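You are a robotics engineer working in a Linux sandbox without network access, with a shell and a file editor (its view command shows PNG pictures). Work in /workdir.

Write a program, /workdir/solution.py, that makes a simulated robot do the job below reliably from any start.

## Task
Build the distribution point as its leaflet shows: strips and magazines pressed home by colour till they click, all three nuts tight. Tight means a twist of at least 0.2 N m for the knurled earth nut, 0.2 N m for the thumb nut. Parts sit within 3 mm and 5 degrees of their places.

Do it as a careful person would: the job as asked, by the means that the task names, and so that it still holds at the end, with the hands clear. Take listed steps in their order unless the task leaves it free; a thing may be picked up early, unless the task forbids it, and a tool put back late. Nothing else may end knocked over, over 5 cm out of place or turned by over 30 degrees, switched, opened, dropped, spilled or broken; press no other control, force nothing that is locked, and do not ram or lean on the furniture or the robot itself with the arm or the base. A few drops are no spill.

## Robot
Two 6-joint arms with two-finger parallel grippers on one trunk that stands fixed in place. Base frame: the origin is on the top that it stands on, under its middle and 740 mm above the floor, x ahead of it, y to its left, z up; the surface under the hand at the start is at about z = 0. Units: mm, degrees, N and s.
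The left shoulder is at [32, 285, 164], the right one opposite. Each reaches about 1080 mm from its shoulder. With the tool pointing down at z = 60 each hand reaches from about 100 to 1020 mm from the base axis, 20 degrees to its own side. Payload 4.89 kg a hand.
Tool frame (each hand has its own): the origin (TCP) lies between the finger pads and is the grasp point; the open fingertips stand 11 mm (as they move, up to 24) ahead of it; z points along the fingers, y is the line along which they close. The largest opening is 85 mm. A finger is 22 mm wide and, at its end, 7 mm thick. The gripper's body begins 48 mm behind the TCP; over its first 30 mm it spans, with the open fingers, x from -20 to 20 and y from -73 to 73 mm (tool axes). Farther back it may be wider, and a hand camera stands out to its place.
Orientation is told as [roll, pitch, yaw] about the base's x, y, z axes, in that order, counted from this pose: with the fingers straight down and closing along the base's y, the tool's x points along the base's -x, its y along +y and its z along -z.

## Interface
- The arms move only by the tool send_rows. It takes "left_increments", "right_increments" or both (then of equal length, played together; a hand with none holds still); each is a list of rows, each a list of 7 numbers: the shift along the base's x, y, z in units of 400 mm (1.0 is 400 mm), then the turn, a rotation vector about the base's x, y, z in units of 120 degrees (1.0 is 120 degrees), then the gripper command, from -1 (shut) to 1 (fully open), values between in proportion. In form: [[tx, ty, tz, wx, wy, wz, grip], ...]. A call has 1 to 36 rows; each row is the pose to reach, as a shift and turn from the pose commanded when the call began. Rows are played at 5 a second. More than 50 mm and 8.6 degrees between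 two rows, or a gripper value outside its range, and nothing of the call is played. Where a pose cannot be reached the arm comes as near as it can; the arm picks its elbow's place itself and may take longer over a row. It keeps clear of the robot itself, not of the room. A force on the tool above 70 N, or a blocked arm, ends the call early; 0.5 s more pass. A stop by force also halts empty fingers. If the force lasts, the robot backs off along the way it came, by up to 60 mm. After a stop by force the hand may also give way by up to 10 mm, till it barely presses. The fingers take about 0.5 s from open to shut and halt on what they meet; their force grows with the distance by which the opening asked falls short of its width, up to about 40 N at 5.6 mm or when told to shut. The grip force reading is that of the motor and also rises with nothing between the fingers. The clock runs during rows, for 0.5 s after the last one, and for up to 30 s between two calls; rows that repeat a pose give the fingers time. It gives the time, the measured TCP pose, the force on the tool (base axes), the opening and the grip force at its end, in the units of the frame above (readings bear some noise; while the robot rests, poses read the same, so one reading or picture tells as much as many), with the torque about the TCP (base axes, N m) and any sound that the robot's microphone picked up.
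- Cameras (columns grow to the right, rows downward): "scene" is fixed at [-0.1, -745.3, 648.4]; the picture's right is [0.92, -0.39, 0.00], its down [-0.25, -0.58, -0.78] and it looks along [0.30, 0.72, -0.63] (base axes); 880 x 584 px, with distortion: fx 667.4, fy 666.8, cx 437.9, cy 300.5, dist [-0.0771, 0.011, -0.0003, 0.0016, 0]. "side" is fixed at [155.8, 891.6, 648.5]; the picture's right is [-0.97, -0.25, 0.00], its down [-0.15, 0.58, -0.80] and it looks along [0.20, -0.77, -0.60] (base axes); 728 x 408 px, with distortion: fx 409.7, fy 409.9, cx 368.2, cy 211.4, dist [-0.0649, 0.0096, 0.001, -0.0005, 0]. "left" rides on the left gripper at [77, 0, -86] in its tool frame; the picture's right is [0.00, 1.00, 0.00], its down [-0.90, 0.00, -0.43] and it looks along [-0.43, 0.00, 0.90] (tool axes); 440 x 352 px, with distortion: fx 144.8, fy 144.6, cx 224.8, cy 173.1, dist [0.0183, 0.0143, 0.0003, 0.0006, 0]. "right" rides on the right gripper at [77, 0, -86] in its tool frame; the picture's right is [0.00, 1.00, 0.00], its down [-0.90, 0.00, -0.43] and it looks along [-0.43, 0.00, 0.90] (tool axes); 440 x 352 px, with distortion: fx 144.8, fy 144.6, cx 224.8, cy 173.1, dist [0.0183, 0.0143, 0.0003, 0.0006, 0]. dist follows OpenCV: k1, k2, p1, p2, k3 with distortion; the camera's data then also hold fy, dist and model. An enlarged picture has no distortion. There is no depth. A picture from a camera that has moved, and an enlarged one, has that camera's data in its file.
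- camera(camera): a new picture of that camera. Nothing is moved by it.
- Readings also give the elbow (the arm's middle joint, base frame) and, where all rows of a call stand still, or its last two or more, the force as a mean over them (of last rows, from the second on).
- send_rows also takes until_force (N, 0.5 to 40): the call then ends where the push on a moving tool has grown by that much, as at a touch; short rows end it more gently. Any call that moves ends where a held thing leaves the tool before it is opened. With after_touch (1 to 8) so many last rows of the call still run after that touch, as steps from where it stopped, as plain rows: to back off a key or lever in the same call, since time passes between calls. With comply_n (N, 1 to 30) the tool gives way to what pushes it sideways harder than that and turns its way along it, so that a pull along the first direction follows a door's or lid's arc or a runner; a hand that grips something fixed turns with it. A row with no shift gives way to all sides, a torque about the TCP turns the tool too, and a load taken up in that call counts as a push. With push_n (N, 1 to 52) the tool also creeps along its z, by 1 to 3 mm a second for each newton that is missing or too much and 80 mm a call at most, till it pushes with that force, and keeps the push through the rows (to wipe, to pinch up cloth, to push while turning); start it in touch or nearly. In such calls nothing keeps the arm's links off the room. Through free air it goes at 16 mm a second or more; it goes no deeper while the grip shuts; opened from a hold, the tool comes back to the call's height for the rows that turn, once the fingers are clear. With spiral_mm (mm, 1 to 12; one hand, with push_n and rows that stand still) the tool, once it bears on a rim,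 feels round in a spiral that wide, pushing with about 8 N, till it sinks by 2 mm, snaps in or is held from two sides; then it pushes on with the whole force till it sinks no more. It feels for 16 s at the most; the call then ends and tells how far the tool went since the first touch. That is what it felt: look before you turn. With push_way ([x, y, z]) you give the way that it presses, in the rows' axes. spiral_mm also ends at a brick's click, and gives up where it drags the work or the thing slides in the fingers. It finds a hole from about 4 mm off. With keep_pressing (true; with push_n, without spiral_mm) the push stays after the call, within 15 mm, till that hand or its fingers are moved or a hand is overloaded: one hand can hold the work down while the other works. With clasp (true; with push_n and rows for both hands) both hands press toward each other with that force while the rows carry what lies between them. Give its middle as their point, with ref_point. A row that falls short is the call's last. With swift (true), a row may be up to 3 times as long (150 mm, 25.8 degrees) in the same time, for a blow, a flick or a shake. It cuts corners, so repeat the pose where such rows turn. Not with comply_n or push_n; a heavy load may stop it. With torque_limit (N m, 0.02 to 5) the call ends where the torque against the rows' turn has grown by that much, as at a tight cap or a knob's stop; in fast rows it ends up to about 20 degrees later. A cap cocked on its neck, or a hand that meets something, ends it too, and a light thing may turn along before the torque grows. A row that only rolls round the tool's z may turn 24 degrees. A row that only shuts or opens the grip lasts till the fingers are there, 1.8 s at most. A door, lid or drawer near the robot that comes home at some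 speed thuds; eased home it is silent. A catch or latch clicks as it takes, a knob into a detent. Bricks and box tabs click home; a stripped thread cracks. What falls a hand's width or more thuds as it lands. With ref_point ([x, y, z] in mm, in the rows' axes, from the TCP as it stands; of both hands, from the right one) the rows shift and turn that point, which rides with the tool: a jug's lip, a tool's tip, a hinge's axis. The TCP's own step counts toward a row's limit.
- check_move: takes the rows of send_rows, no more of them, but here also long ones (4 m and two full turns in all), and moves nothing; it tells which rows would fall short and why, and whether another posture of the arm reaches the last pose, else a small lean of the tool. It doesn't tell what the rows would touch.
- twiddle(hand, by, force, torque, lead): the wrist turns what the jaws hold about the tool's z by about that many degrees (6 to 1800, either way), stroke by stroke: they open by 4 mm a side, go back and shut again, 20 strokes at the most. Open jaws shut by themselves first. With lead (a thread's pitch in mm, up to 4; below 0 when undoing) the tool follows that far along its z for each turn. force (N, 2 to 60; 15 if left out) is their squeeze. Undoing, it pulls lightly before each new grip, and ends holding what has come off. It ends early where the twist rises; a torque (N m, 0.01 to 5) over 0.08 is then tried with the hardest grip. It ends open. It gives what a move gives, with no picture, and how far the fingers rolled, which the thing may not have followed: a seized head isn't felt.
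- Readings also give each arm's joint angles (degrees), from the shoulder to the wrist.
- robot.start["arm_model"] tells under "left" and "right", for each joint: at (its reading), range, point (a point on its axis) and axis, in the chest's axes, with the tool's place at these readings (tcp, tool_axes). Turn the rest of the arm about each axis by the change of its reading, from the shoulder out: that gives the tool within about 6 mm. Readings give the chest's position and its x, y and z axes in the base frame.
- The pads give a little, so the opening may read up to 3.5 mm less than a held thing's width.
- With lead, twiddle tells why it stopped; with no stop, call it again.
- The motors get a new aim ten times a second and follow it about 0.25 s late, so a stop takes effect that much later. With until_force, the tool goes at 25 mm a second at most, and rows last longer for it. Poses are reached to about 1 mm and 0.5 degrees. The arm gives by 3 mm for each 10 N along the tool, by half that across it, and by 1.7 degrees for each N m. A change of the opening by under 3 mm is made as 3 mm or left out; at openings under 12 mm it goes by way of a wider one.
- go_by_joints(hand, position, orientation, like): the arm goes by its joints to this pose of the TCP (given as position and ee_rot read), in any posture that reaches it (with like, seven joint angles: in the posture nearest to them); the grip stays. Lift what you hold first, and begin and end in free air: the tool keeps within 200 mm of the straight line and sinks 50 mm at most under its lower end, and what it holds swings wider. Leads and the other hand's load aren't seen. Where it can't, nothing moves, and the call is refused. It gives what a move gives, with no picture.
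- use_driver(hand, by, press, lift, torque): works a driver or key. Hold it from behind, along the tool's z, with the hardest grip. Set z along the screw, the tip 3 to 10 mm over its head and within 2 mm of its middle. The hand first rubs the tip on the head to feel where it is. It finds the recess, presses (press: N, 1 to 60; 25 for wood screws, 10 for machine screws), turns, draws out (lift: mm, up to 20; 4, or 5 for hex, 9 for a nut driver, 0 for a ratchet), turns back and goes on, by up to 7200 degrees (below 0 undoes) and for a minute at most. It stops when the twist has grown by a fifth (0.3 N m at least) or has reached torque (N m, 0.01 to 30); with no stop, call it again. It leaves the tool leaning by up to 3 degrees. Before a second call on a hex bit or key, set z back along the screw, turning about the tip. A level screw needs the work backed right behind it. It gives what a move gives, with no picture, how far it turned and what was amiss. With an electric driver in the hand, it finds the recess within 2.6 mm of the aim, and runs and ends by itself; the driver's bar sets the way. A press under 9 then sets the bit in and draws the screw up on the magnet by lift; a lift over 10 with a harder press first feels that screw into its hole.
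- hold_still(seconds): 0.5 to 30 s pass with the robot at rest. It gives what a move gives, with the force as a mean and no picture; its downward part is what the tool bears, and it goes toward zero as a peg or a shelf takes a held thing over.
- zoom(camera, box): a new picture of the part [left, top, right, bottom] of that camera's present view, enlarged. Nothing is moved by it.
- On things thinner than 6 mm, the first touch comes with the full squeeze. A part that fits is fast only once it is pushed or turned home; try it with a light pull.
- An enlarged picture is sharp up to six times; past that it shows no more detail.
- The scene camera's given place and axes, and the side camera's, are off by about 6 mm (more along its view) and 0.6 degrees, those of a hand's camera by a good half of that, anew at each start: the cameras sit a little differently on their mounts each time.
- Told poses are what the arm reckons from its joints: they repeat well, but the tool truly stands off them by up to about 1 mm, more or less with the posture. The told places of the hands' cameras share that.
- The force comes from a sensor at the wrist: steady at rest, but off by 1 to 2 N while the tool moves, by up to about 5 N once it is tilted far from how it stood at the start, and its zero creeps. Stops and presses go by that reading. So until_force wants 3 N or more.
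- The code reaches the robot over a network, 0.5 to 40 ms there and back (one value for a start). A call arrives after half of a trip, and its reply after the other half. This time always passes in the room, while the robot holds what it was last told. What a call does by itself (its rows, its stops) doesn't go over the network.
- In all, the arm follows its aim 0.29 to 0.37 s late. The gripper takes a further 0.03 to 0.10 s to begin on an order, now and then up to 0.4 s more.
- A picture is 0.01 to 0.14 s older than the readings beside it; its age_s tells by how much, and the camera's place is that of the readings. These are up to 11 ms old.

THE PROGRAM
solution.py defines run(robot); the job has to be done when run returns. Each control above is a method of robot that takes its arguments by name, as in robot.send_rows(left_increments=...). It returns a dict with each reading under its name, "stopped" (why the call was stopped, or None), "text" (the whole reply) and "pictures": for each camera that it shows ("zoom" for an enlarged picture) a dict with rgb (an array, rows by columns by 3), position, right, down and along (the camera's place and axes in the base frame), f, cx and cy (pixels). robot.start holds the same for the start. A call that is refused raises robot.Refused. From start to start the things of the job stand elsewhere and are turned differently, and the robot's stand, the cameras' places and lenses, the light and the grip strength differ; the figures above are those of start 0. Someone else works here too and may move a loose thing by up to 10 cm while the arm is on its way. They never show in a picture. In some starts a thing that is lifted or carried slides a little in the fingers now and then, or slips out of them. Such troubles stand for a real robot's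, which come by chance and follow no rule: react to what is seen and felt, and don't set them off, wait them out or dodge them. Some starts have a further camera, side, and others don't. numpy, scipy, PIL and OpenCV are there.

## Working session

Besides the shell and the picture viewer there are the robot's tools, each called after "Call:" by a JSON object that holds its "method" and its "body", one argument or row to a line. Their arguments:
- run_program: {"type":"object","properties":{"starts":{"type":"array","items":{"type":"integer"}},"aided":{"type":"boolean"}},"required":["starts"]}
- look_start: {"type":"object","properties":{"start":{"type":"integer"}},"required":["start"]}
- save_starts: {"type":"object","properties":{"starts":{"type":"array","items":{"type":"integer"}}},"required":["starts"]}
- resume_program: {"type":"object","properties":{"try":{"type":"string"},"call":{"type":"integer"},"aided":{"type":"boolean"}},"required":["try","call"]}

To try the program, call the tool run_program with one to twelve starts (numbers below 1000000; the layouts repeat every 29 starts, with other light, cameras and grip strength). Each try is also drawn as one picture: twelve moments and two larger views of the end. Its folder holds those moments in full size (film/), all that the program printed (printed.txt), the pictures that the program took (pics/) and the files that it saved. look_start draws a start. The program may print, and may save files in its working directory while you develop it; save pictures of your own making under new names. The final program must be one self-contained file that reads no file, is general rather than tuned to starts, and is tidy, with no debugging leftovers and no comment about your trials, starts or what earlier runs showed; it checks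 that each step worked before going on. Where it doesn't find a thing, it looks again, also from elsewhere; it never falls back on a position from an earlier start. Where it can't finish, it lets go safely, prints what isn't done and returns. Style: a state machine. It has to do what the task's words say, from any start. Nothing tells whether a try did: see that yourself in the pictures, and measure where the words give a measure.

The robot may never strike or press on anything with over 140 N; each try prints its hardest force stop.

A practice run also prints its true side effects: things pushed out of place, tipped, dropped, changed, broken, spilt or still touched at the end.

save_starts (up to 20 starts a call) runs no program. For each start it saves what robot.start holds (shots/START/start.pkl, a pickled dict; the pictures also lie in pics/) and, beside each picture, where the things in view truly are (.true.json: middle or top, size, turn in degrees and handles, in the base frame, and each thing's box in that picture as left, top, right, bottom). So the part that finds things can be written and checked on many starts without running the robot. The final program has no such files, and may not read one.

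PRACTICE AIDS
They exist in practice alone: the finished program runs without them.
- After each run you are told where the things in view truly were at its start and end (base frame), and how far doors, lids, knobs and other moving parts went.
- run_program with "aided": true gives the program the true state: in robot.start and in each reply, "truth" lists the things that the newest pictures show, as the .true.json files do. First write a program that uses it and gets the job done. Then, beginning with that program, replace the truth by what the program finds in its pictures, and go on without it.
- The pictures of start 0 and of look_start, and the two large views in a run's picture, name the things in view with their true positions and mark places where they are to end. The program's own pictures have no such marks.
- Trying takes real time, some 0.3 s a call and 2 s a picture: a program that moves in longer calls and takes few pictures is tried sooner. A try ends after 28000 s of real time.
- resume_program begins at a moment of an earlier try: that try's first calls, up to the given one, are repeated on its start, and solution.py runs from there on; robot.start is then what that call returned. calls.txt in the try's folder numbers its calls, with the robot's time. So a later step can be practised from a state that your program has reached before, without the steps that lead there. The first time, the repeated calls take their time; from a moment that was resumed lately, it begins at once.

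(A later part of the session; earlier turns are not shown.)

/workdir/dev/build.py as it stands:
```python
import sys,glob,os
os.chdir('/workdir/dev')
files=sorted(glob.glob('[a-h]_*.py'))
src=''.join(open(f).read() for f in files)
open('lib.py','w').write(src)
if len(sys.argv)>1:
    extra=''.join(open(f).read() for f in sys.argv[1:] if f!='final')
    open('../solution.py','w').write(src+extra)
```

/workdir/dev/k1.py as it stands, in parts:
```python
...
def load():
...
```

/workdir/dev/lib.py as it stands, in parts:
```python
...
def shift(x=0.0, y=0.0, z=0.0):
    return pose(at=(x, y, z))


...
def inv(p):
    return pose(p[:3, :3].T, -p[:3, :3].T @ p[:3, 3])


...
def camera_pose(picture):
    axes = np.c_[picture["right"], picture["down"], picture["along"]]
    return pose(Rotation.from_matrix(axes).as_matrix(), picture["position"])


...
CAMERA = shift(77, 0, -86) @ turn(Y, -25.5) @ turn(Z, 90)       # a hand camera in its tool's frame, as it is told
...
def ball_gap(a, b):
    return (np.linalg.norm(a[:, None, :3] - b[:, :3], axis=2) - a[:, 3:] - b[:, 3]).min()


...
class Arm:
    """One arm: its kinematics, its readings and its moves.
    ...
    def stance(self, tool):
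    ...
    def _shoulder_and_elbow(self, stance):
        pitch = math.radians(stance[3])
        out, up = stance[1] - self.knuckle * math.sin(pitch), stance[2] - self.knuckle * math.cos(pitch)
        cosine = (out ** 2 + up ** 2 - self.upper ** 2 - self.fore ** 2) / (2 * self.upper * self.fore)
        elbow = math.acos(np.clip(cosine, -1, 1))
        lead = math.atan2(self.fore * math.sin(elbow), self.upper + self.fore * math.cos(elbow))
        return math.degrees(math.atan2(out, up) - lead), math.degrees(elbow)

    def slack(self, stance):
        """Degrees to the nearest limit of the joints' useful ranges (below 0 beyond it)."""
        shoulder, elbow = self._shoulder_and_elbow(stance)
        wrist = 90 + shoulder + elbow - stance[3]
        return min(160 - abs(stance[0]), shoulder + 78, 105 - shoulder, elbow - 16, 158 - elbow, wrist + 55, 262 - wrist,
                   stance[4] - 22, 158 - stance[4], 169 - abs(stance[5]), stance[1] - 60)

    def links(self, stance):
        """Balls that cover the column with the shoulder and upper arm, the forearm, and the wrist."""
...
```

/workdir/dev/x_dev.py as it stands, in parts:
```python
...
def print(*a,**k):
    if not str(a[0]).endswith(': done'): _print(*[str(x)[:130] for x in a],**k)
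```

View /workdir/runs/032_start115/film.png

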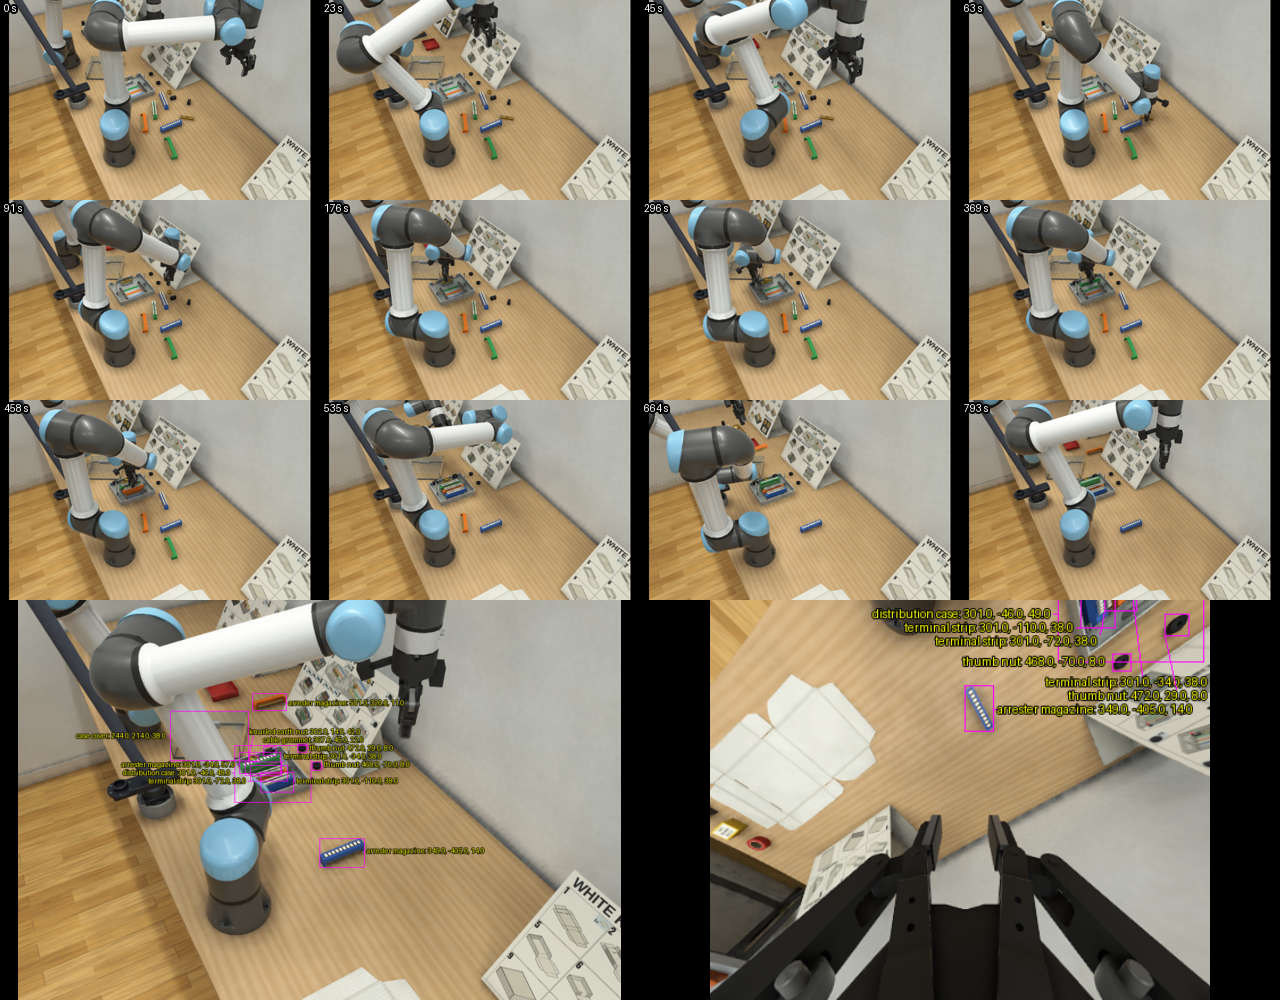

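```bash
cd /workdir/dev; python3 build.py; cat > /tmp/st.py <<'E'
import sys; sys.path.insert(0,'/workdir/dev')
from lib import *
import pickle,json
class R: pass
r=R(); r.start=pickle.load(open('/workdir/shots/0/start.pkl','rb'))
L,Rr=Arm(r,'left'),Arm(r,'right')
np.set_printoptions(precision=1,suppress=True)
for n,A in ((430,Rr),(433,Rr),(435,Rr),(438,Rr),(441,L),(449,Rr),(452,L),(461,Rr),(465,L)):
    p=json.load(open(f'/workdir/runs/032_start115/pics/{n}_zoom.json'))
    t=camera_pose(p)@inv(CAMERA)
    print(n,A.side,t[:3,3],t[:3,2].round(2).tolist(),A.stance(t),round(A.slack(A.stance(t)),1))
t=camera_pose(json.load(open(f'/workdir/runs/032_start115/pics/465_zoom.json')))@inv(CAMERA)
for d in range(0,120,10):
    u=t@shift(z=-d); s=L.stance(u); inner,fore,wrist=L.links(s)
    print(d,s,round(L.slack(s),1),np.array(L._shoulder_and_elbow(s)),round(ball_gap(wrist,inner),1))
E
python3 /tmp/st.py; cat b_things.py | sed -n 95,232p
```

```text
430 right [ 358.5 -245.2   27.7] [-0.01, 0.0, -1.0] [ -7.5 320.  105.9  90.3  89.9  17.3] 12.5
433 right [ 357.9 -245.5   27.8] [0.01, 0.01, -1.0] [ -7.3 315.9 106.   89.5  89.8  17.2] 11.9
435 right [ 357.7 -245.7   97.3] [0.01, 0.01, -1.0] [ -7.3 315.7 175.5  89.6  89.8  17.2] 17.4
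438 right [267.4  -0.8 351.5] [0.79, 0.43, -0.43] [ -62.   285.6  292.6   30.   119.8 -112.1] 22.8
441 left [313.   71.6 400.7] [0.0, -0.7, -0.71] [ -9.6 279.  409.1  80.6  46.3  13.5] 24.3
449 right [196.9   0.3 272.8] [0.79, 0.42, -0.44] [ -75.2  292.9  215.3   35.6  131.  -103.6] 16.3
452 left [243.7  72.9 321.2] [0.0, -0.71, -0.7] [-11.7 214.8 327.   78.3  45.8  16.2] 23.8
461 right [197.   -1.3 271.5] [0.79, 0.44, -0.43] [ -74.8  288.3  212.5   34.7  130.4 -104.4] 15.6
465 left [241.9  70.9 320.7] [0.01, -0.71, -0.71] [ -12.9  214.5  328.2   76.7   46.8 -161.3] 7.7
0 [ -12.9  214.5  328.2   76.7   46.8 -161.3] 7.7 [-40.2 133. ] 175.5
10 [ -11.   208.6  335.3   78.4   46.4 -163.8] 5.2 [-41.5 131.9] 181.3
20 [  -9.1  202.7  342.4   80.2   46.  -166.5] 2.5 [-42.6 130.8] 187.5
30 [  -7.1  196.9  349.5   82.1   45.7 -169.2] -0.2 [-43.6 129.5] 194.1
40 [  -5.   191.2  356.6   84.2   45.4 -172.1] -3.1 [-44.5 128.2] 199.7
50 [  -2.9  185.7  363.6   86.3   45.3 -175.1] -6.1 [-45.2 126.8] 205.8
60 [  -0.7  180.2  370.7   88.4   45.2 -178.2] -9.2 [-45.9 125.3] 212.2
70 [  1.6 174.8 377.8  90.7  45.1 178.6] -9.6 [-46.4 123.7] 218.9
80 [  4.  169.5 384.9  93.   45.2 175.3] -6.3 [-46.8 122.1] 225.9
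90 [  6.4 164.4 392.   95.4  45.4 171.9] -2.9 [-47.  120.5] 232.9
100 [  8.9 159.4 399.1  97.8  45.7 168.5] 0.5 [-47.1 118.8] 238.7
110 [ 11.4 154.6 406.2 100.3  46.1 165. ] 4.0 [-47.2 117. ] 244.6


class Thing:
    """A thing of the job: its shape, its seat in the case, and where it is believed to be.

    A hold is its pose in the frame of the tool that has it; a grip is the tool's pose in its frame.
    """

    def __init__(self, name, kind, colour, seat=(0, 0, 0)):
        self.name, self.kind, self.colour, self.seat = name, kind, colour, shift(*seat)
        self.solid, self.sketch = kind.solid(colour, True), kind.solid(colour, False)
        self.halo = "black" if kind is COVER else colour        # the shade that should not go on round it
        low, high = self.solid.bounds
        self.size, self.middle = high - low, (low + high) / 2
        top = COVER_TOP if kind is COVER else high[2]
        blocks = [(low[0], high[0], low[1], high[1], 0, top, "~")] + [(*HANDLE, "~")] * (kind is COVER)
        self.block = self.sketch if kind is STRIP else self.solid if kind is CASE else Solid(blocks)
        hull = lattice(*[np.linspace(a, b, 2 + int((b - a) / 30)) for a, b in zip(low, (*high[:2], top))]).reshape(-1, 3)
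        self.hull = np.c_[hull, np.zeros(len(hull))]
        self.rim = np.c_[self.solid.points, np.zeros(len(self.solid.points))][::1 + len(self.solid.points) // 300]
        self.pose = None        # in the base frame, while it lies loose
        self.score = 0.0        # how well it matched the picture there
        self.last_place = None  # where to look first when it is lost
        self.seated = False     # it sits at its seat, or (a nut) on its thread
        self.tight = False      # a nut has taken the torque
        self.done = False
        self.fitted = 0         # how many parts it has taken in

    def lose(self, at):
        self.pose, self.score, self.last_place = None, 0.0, apply(at, self.middle)[:2]

    def take_in(self, part):
        """From now on the part's edges help to tell where this thing is."""
        self.solid = self.solid.joined(part.solid, *part.seat[:3, 3])
        self.sketch = self.sketch.joined(part.sketch, *part.seat[:3, 3])
        self.fitted += 1

    def is_over(self, case, at):
        """Whether with that pose it stands upright in the way into its seat."""
        offset = inv(case @ self.seat) @ at
        lined_up = self.kind is NUT or abs(offset[1, 0]) < 0.05
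        return lined_up and offset[2, 2] > 0.99 and np.linalg.norm(offset[:2, 3]) < 2.5 and offset[2, 3] < self.kind.inside

    def resting(self, up):
        """Its pose with the given axis of its own upward and its middle over the origin of the table."""
        up = np.asarray(up, float)
        along = Z if up[0] or up[1] and self.kind is NUT else X
        lying = pose(np.array([along, np.cross(up, along), up]))
        return shift(z=abs(up @ self.size) / 2) @ lying @ pose(at=-self.middle)

    def doubt(self, up):
        """How much better it has to match to be taken to lie with that axis upward.

        On its head a long part shows little of itself; the fuller the case, the less can be mistaken for it.
        """
        return 0.15 * (up[2] < -0.5) if self.kind.snaps else 0.02 * (up[2] < 0.5) - 0.01 * self.fitted

    def aligned(self, at, axis, direction, middle):
        """The pose after the least turn that lays its axis along the direction, with its middle at that point."""
        turned = Rotation.align_vectors([direction], [at[:3, :3] @ axis])[0].as_matrix() @ at[:3, :3]
        return pose(turned, middle - turned @ self.middle)

    def rolled(self, at, degrees):
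        """The pose after a turn about its own length."""
        return at @ pose(at=self.middle) @ turn(X, degrees) @ pose(at=-self.middle)

    def squared(self, hold):
        """The hold once the pads have lined it up between them."""
        if self.kind is NUT:
            hold = hold @ turn(Z, math.degrees(math.atan2(-hold[1, 0], hold[1, 1])))
        return self.aligned(hold, nearest_axis(hold[1, :3]), Y, apply(hold, self.middle) * (1, 0, 1))

    def width(self, hold):
        """The opening of the fingers in that hold."""
        closing = np.abs(hold[1, :3]).argmax()
        return self.kind.width if closing == 1 else self.size[closing]

    def rest_in(self, hold):
        """Of its axes that can point up when it is set down from that hold, the one nearest to its top."""
        axes = np.vstack([self.kind.rests, np.negative(self.kind.rests)])
        return max(axes, key=lambda axis: min(-hold[2, :3] @ axis, 0.55) + 0.01 * axis[2])

    def can_go_in(self, hold):
        return abs(hold[1, 1]) > 0.8 and -hold[2, 2] > (0.9 if self.kind is NUT else 0.55)

    def grip(self, up, yaw=0.0, along=0.0, lean=0.0, tilt=0.0):
        """A grip from the side of that axis.

        The tool leans about the line along which its fingers close, and tilts across that line.
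        """
        tips = (self.kind.tips if up[2] > 0 else 3.0) + np.abs(np.sin(np.radians([lean, tilt]))) @ (11, 19)
        at_tips = inv(self.resting(up)) @ shift(along, 0, tips) @ turn(Z, yaw) @ turn(X, tilt) @ turn(Y, lean) @ TOOL_DOWN
        return at_tips @ shift(z=-fingertip(self.width(inv(at_tips))))

    def tipping_grip(self, up, new_up, side):
        """A grip that leans halfway between two of its axes, so that it can be set down with either one upward."""
        ahead, closing = -unit(up + new_up), side * np.cross(up, new_up)
        tips = self.middle + sum(axis * (9.3 - abs(axis @ self.size) / 2) for axis in (up, new_up))
        at_tips = pose(np.c_[np.cross(closing, ahead), closing, ahead], tips)
        return at_tips @ shift(z=-fingertip(self.width(inv(at_tips))))

    @functools.cache
    def grips(self, up):
        """(cost, grip) for the ways to pick it up with that axis upward; those that get it no nearer to upright cost most."""
        kind, up, upright = self.kind, np.array(up), up[2] > 0
        yaws, alongs, leans, tilts = (0, 180), (0,), (0, 15, -15, 30, -30, 45, -45)[:7 if upright else 5], (0, 12, -12, 22, -22)
        if kind is NUT and up[2]:
            yaws, leans = range(0, 360, 30), (0,)
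        elif kind is NUT:
            alongs, leans = (0, 6, -6), (0, 20, -20, 40, -40)
        elif kind is COVER:
            leans, tilts = leans[:5], (0,)
        elif kind is BAR:
            alongs = (0, 10, -10, 24, -24)
        elif kind.snaps:
            alongs = (0, 12, -12, 30, -30, 45, -45) if upright else (8, -8, 23, -23, 38, -38)
        tilts = [tilt for tilt in tilts if abs(up @ self.size) - 3 - 28 * abs(math.sin(math.radians(tilt))) > 3]
        options = []
        if not upright and not kind.snaps:
            options = [(0.0, turn(Z, spin) @ self.tipping_grip(up, new_up, side))
                       for spin in range(0, 360, 30 if kind is NUT and up[2] else 360) for side in (1, -1)
                       for new_up in ([Z] if up[2] == 0 else [X] if kind is NUT else [Y, -Y])]
        for yaw, along, lean, tilt in itertools.product(yaws, alongs, leans, tilts):
            off_middle = HAND_GAP - abs(along) if kind.snaps and up[1] else abs(along)
            cost = abs(lean) / 3 + abs(tilt) / 1.5 + off_middle / 3 + DETOUR * (not upright and not kind.snaps)
            options.append((cost, self.grip(up, yaw, along, lean, tilt)))
        return options


def make_parts():
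    """The parts in the leaflet's order."""
    parts = [Thing("earth bar", BAR, "brass", (0, STUD_Y, 22)), Thing("earth nut", NUT, "brass", (0, STUD_Y, 34))]
    ends = (("first", 1), ("second", -1))
    parts += [Thing(f"{name} grommet", GROMMET, "black", (end * SLOT_X, -92, 12)) for name, end in ends]
    parts += [Thing(f"{colour} {kind.name}", kind, colour, (0, y, z))
              for kind, z in ((STRIP, 22), (MAGAZINE, 43)) for colour, y in ROW_Y.items()]
    parts += [Thing("cover", COVER, "grey", (0, 0, 32))]
    return parts + [Thing(f"{name} thumb nut", NUT, "black", (end * POST_X, 0, 32 + COVER_TOP)) for name, end in ends]
```

```bash
cd /workdir/dev; cat x_dev.py x_probe.py x_run.py; cat ed.py; grep -n "HAND_GAP\|DETOUR" b_things.py | head -4; sed -n 1,75p c_vision.py
```

```text
# ---- development wrapper (not part of the final program)
import pickle, time, os, traceback, sys
class Logged:
    def __init__(s,robot): s._r=robot; s.start=robot.start; s.Refused=robot.Refused; s._f=open('log.txt','w'); s._n=0; s.t=0
    def note(s,txt): s._f.write('## '+txt+'\n'); s._f.flush()
    def __getattr__(s,name):
        def call(**kw):
            t=time.time(); s._n+=1
            try: r=getattr(s._r,name)(**kw)
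            except s.Refused as e: s.note(f'REFUSED {s._n} {name} {e}'); raise
            s.t=r.get('time_s',s.t)
            if name=='zoom': return r
            args={k:(f"{len(v)}r {np.round(np.array(v[-1])*([400]*3+[120]*3+[1]),1).tolist()}" if k.endswith('increments') else v) for k,v in kw.items()}
            side='left' if ('left_increments' in kw or kw.get('hand')=='left') else 'right'
            other='right' if side=='left' else 'left'
            lines=[l for l in r['text'].split('\n') if not l.startswith(('chest',other+'_',side+'_elbow',side+' joints allow'))]
            s._f.write(f"#{s._n} {side[0].upper()} {name} {args} -> "+'; '.join(lines).replace(side+'_','')[:900]+'\n'); s._f.flush()
            return r
        return call
def f1(v): return '['+' '.join('%.1f'%x for x in v)+']'
def overlay(view,solid,at,name,text,guess=None):
    im=np.ascontiguousarray(view.rgb[:,:,::-1])
    if at is not None:
        P,_=view.outline(solid,at,0)
        for u in view.project(P): cv2.circle(im,(int(u[0]*16),int(u[1]*16)),10,(255,0,255),-1,cv2.LINE_AA,4)
    cv2.putText(im,text,(2,12),0,0.42,(0,255,255),1,cv2.LINE_AA)
    cv2.imwrite(f'ov/{name}.jpg',im,[1,88])
def develop(robot,patience=None,stop_after=None,drops=None,skip=(),force_drag=(),drag_only=(),along=None,limit=1e9):
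    global PATIENCE,best_match
    if patience: PATIENCE=patience
    os.makedirs('ov',exist_ok=True); log=Logged(robot); job=Job(log); depth=[0]; k=[0]; tries={}
    def name_of(solid):
        for t in job.room.things:
            if solid is t.solid: return t.name
            if solid is t.sketch: return t.name+'~'
        return next((a.part.name+'*' for a in job.room.arms if a.part and a.looks is solid),'pads')
    dump=open('fits.pkl','wb')
    def record(view,solid,caller,kind,start,frame,args,at,q,t,shade):
        name=name_of(solid); tw=to_twist(inv(frame)@at@inv(start)@frame); k[0]+=1
        like,shown=view.likeness(solid,at,shade) if shade else (0,0)
        log.note(f'  see {log._n}_{k[0]} {caller} {name} q={q:.2f} like={like:.2f}/{shown:.1f} d={f1(tw)} at={f1(at[:3,3])} yaw={heading(at):.1f} up={f1(at[2,:3])} px={view.scale(at[:3,3]):.1f} cpu={time.process_time()-t:.1f}')
        overlay(view,solid,at,f'{log._n:04d}_{k[0]}',f'{k[0]} #{log._n} {caller} {name} {q:.2f}')
        pickle.dump(dict(n=log._n,k=k[0],caller=caller,kind=kind,name=name,start=start,frame=frame,args=args,at=at,q=q,cam=view.pose,f=view.f,centre=view.centre,
            rgb=cv2.imencode('.png',view.rgb)[1],free=cv2.imencode('.png',view.free)[1],screens=[(s.all_low,s.all_high,p) for s,p in view.screens],tool=job.arm.at,side=job.arm.side,
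            done=[p.name for p in job.room.parts if p.done and p.seated]),dump); dump.flush()
    def wrapv(kind):
        f=getattr(View,kind)
        def g(view,solid,start,frame,*a,**kw):
            depth[0]+=1; t=time.process_time()
            try: at,q=f(view,solid,start,frame,*a,**kw)
            finally: depth[0]-=1
            if depth[0]==0:
                caller=sys._getframe(1).f_code.co_name
                if caller=='measure': caller=sys._getframe(2).f_code.co_name
                if name_of(solid)[-1]=='*':
                    best=tries.setdefault(log._n,[]); best.append(q)
                    if len(best)>1 and q<max(best[:-1])+0.03: return at,q
                record(view,solid,caller,kind,start,frame,a,at,q,t,a[3] if kind=='search' and len(a)>3 else None)
            return at,q
        setattr(View,kind,g)
    wrapv('search'); wrapv('fit'); bm=best_match
    def best_match(view,thing,solid,trials,*a):
        depth[0]+=1; t=time.process_time()
        try: q,at=bm(view,thing,solid,trials,*a)
        finally: depth[0]-=1
        caller=sys._getframe(1).f_code.co_name
        if caller!='identify' or q>0.55 or thing.last_place is not None and thing.pose is None: record(view,solid,caller,'match',trials[0][1],trials[0][2],(trials,*a),at,q,t,thing.halo)
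        return q,at
    dice=np.random.default_rng(int(abs(robot.start['left_position'][0]*1000+robot.start['right_position'][1]*10))); dropped=set()
    for p in job.room.parts: p.done=p.name in skip
    def drop():
        arm,part,room=job.arm,job.part,job.room; dropped.add(part.name); mode=drops(part,dice)
        if not mode: return
        for _ in range(200):
            if mode=='path':
                share=dice.uniform(0.25,0.8)
                tool=on_table(*(share*job.case.pose[:2,3]+(1-share)*arm.at[:2,3]),heading(arm.at@arm.hold)+dice.uniform(-30,30))@shift(z=POST_TOP+15)@inv(arm.hold)
            elif mode=='case':
                spot=(job.case.pose@part.seat)[:2,3]*0.5+job.case.pose[:2,3]*0.5+dice.uniform(-55,55,2)*(0.5 if part.kind is COVER else 1)
                tool=on_table(*spot,dice.uniform(0,360))@shift(z=POST_TOP+24)@inv(arm.hold)
            else:
                tool=shift(*dice.uniform(-120,120,2),dice.uniform(30,70))@pose(at=arm.at[:3,3])@turn(Z,dice.uniform(0,360))@turn((X,Y)[dice.integers(2) if not part.kind.snaps and part.kind is not BAR else 0],dice.uniform(50,85))@TOOL_DOWN
                if np.linalg.norm((tool-job.case.pose)[:2,3])<190 or tool[0,3]>470: continue
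            if room.spare(arm,tool,60,part,arm.hold)>2 and max(room.park_rooms(arm,[tool],part,arm.hold))>2:
                room.make_way(arm,[tool]); room.travel(arm,tool); arm.set_fingers(70); arm.send([arm.at]*3); arm.set_fingers(0); raise Trouble('TEST DROP '+mode)
    began=[None,0]; dragged=set(); visit=job.visit
    job.visit=lambda *a:None if log.t-began[1]>limit else visit(*a)
    if along:
        grips=Thing.grips
        def some(t,up):
            if t.name not in along or up[2]<=0: return grips(t,up)
            return [(0,t.grip(np.array(up),yaw,s*along[t.name])) for yaw in (0,180) for s in (1,-1)]
        Thing.grips=some
    def wraps(name):
        f=getattr(job,name)
        def g():
            a=job.arm; hold=f' hold={f1(to_twist(a.hold@job.way.grip))}' if a.part and job.way and job.way.arm is a else f' HOLD={f1(to_twist(a.hold))}' if a.part else ''
            log.note(f'STATE {name} {job.part.name} {a.side} t={log.t:.0f} call={log._n} way={job.way and (job.way.number,round(job.way.opening))}{hold}')
            if stop_after and name=='choose' and job.room.parts[stop_after-1].done: return job.finish
            if began[0] is not job.part: began[:]=job.part,log.t
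            if log.t-began[1]>limit and name in('approach','find','drag'): return job.give_up
            if name=='approach' and job.part.name in (*force_drag,*drag_only) and job.part.name not in dragged: dragged.add(job.part.name); return job.drag
            if name=='approach' and job.part.name in drag_only and job.setbacks['all']: job.part.done=True; return job.choose
            try:
                if drops and name in('carry','hand_over') and job.part.name not in dropped: drop()
                r=f()
            except (Trouble,robot.Refused) as e: log.note(f'TROUBLE in {name}: {e}'); print(f'[t={log.t:.0f} call={log._n} {name}]',end=' '); raise
            except Exception: log.note('CRASH '+traceback.format_exc()); print('CRASH in',name); raise
            if name in('press','tighten'): log.note(f'  height {job.height():.2f}')
            if name=='find': log.note('FOUND '+'; '.join(f'{t.name} {f1(apply(t.pose,t.middle))} {t.score:.2f}' for t in job.room.things if t.pose is not None and (t is job.part or log.t<100 or t is job.case))+' MISSING '+str([t.name for t in job.room.sought() if t.pose is None]))
            if (drops or force_drag) and name=='give_up': job.part.done=True; job.arm.part=None; return job.choose
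            return r
        setattr(job,name,g)
    for name in 'begin choose find approach drag shift_case grip hand_over put_down let_go carry line_up press turn_over tighten release check recover look_round give_up finish'.split(): wraps(name)
    sink=job.sink
    def sink2(force):
        r=sink(force); log.note(f'  sink {force} -> height {job.height():.2f} side {f1((job.arm.at-job.seat_pose())[:2,3])} {"SNAP" if "snap" in r else ""}'); return r
    job.sink=sink2
    try: job.run()
    except Exception: traceback.print_exc(file=sys.stdout)
    print('end t',log.t,'calls',log._n)
_print=print
def print(*a,**k):
    if not str(a[0]).endswith(': done'): _print(*[str(x)[:130] for x in a],**k)

import pickle,re,time
def run(robot):
    room=Room(robot); out=[]; rng=np.random.default_rng(int(robot.start['left_position'][0]))
    for arm in room.arms: arm.slide(shift(z=max(0.0, 420 - arm.at[2, 3])) @ arm.at, 20, step=45)
    t0=time.time()
    for arm in room.arms:
        other=room.other(arm)
        room.travel(other,other.tool_pose(PARKS[3])); room.travel(arm,arm.tool_pose(PARKS[0]),20); s=arm.mirror[1]
        n=0
        while n<330:
            if n==270: arm.set_fingers(85)
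            mode=n%3
            if mode==0: c=np.array([60,420*s]); r=rng.uniform(90,220); a=rng.uniform(-110,60)*s
            elif mode==1: c=np.array([60,-420*s]); r=rng.uniform(90,260); a=rng.uniform(-40,100)*s
            else: c=np.zeros(2); r=rng.uniform(40,200); a=rng.uniform(-100,100)
            d=np.array([math.cos(math.radians(a)),math.sin(math.radians(a))]); p=c+r*d
            tool=shift(*p,rng.uniform(15,150))@turn(Z,rng.uniform(0,360))@turn(Y,rng.choice([0,0,15,-15,30,-30,45,-45]))@TOOL_DOWN
            way=np.r_[rng.uniform(0.5,1)*(d+[0.7,0]),0.3]; way=unit(way)*120
            line=[pose(at=way*k)@tool for k in np.linspace(1,0,25)]
            line=list(itertools.takewhile(lambda t:arm.slack(arm.stance(t))>0,line))
            if len(line)<15 or room.spare(arm,line[0],20)<-5 or min(room.spare(arm,t,20,careful=True) for t in line[-1:])>8 and rng.random()<0.8: continue
            S=arm.stance(line[0]); up=S.copy(); up[2]=max(S[2]+100,450); up[1]=max(S[1],330)
            if np.abs(np.diff([arm.stance(t)[5] for t in line])).max()>30: continue
            pre=[arm.tool_pose(x) for x in arm.sweep([arm.stance(arm.at),up,S])]; pre=[pre[i] for i in np.unique(np.linspace(0,len(pre)-2,10).round().astype(int))]
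            try: text=robot.check_move(**{arm.side+'_increments':arm.rows(pre+line)})['text']
            except robot.Refused as e: text='REFUSED '+str(e)
            out.append(dict(side=arm.side,pre=len(pre),path=pre+line,text=text,other=other.at,opening=arm.opening,mode=mode)); n+=1
        print(arm.side,time.time()-t0)
        arm.set_fingers(20)
        pickle.dump((out,{k:v for k,v in robot.start.items()}),open('probe.pkl','wb'))

def run(robot):
    develop(robot)
def sub(f,a,b,n=1):
    s=open(f).read(); assert s.count(a)>=1,(f,a); assert n!=1 or s.count(a)==1,(f,a,s.count(a)); open(f,'w').write(s.replace(a,b))
def between(f,a,b,new):
    s=open(f).read(); i=s.index(a); j=s.index(b,i+1) if b else len(s); open(f,'w').write(s[:i]+new+s[j:])
9:DETOUR = 40.0       # the cost of a grip after which a part has to be set down as it lay
10:HAND_GAP = 46.0     # between two hands along a part that both hold
218:            off_middle = HAND_GAP - abs(along) if kind.snaps and up[1] else abs(along)
219:            cost = abs(lean) / 3 + abs(tilt) / 1.5 + off_middle / 3 + DETOUR * (not upright and not kind.snaps)

# ------------------------------------------------------------------------------------------------ vision

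SHADES = ("green", "orange", "blue", "brass", "black", "white", "grey", "wood")
CELL = 2.5                      # the pitch of maps of the table


def camera_pose(picture):
    axes = np.c_[picture["right"], picture["down"], picture["along"]]
    return pose(Rotation.from_matrix(axes).as_matrix(), picture["position"])


def sample(image, pixels, smooth=cv2.INTER_LINEAR):
    """The image's values at an (m, n, 2) array of pixels."""
    return cv2.remap(image, np.ascontiguousarray(pixels, np.float32), None, smooth, borderMode=cv2.BORDER_REPLICATE)


def twists_within(reach, step):
    """Twists on a grid that reaches so far to both sides in each of the six directions."""
    counts = np.round(np.divide(reach, step)).astype(int)
    return lattice(*[np.arange(-n, n + 1) for n in counts]).reshape(-1, 6) * np.asarray(step, float)


def twisted(start, frame, twist):
    """The pose after a twist that is given in the frame's axes and about its origin."""
    return frame @ from_twist(twist) @ inv(frame) @ start


def shades_of(rgb):
    """How much each pixel looks like each of the SHADES, with the table's wood as the reference."""
    red, green, blue = np.log(cv2.GaussianBlur(rgb.astype(np.float32), (0, 0), 0.5) + 10).transpose(2, 0, 1)
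    warm, cold, light = red - green, blue - green, (red + green + blue) / 3
    woody = (np.abs(warm - 0.15) < 0.12) & (np.abs(cold + 0.26) < 0.12)
    if woody.mean() > 0.08:
        warm, cold = warm - np.median(warm[woody]) + 0.17, cold - np.median(cold[woody]) - 0.24
        light = light - np.median(light[woody])
    else:
        light = light - np.median(light)
    chroma = np.hypot(warm, cold)
    neutral, dark = ramp(chroma, 0.2, 0.1), ramp(light, -0.5, -0.8)
    return np.array([ramp(np.minimum(-warm, -warm - 1.2 * cold), 0.08, 0.2),
                     ramp(warm, 0.27, 0.38) * ramp(cold, -0.1, -0.2),
                     ramp(cold, 0.12, 0.28),
                     ramp(-cold - 1.4 * warm, 0.07, 0.17) * ramp(warm, -0.08, -0.02),
                     dark * ramp(chroma, 0.45, 0.35),
                     neutral * ramp(light, -0.3, 0.0),
                     neutral * (1 - dark),
                     ramp(np.hypot(warm - 0.17, cold + 0.24), 0.14, 0.07) * (1 - dark)])


class View:
    """An enlarged picture of a hand camera, and the ways to lay a model over it."""

    def __init__(self, picture, mount):
        self.rgb = picture["rgb"]
        self.size = np.array(self.rgb.shape[1::-1])
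        self.f, self.centre = picture["f"], np.array([picture["cx"], picture["cy"]])
        self.pose = camera_pose(picture) @ mount
        self.eye = self.pose[:3, 3]
        self.tone = self.rgb.astype(np.float32)
        grain = np.median(np.abs(self.tone - cv2.GaussianBlur(self.tone, (0, 0), 1.2))[::3, ::3])
        self.tone *= 0.9 / max(grain, 0.9)
        self.shades = shades_of(self.rgb)
        self.free = np.ones(self.rgb.shape[:2], np.uint8)       # pixels that the robot does not fill
        self.screens = []                                       # (solid, pose) of what may stand in the way

    def blank_out(self, balls):
        angle = np.radians(np.arange(0, 360, 30))[:, None]
        for *middle, radius in balls:
            if apply(inv(self.pose), middle)[2] > radius + 20:
                first = unit(np.cross(middle - self.eye, self.pose[:3, 0]))
                second = unit(np.cross(middle - self.eye, first))
                rim = self.project(middle + (radius + 3) * (first * np.cos(angle) + second * np.sin(angle)))
                cv2.fillConvexPoly(self.free, rim.round().astype(np.int32), 0)
```

```bash
cd /workdir/dev; cat > /tmp/pv.py <<'E'
import sys; sys.path.insert(0,'/workdir/dev')
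from lib import *
import pickle,json,time
np.set_printoptions(precision=1,suppress=True)
def pic(n):
    p=json.load(open(f'/workdir/runs/032_start115/pics/{n}_zoom.json')); p['rgb']=cv2.imread(f'/workdir/runs/032_start115/pics/{n}_zoom.png')[:,:,::-1].copy(); return p
ims=[]
for n in (425,430,433,435,438,441,449,452,461,465):
    im=pic(n)['rgb'][:,:,::-1].copy(); im=cv2.resize(im,(400,320)); cv2.putText(im,str(n),(4,18),0,0.6,(0,255,255),2); ims.append(im)
cv2.imwrite('/tmp/g.png',np.vstack([np.hstack(ims[:5]),np.hstack(ims[5:])]))
E
python3 /tmp/pv.py
```

```text
(no output)
```

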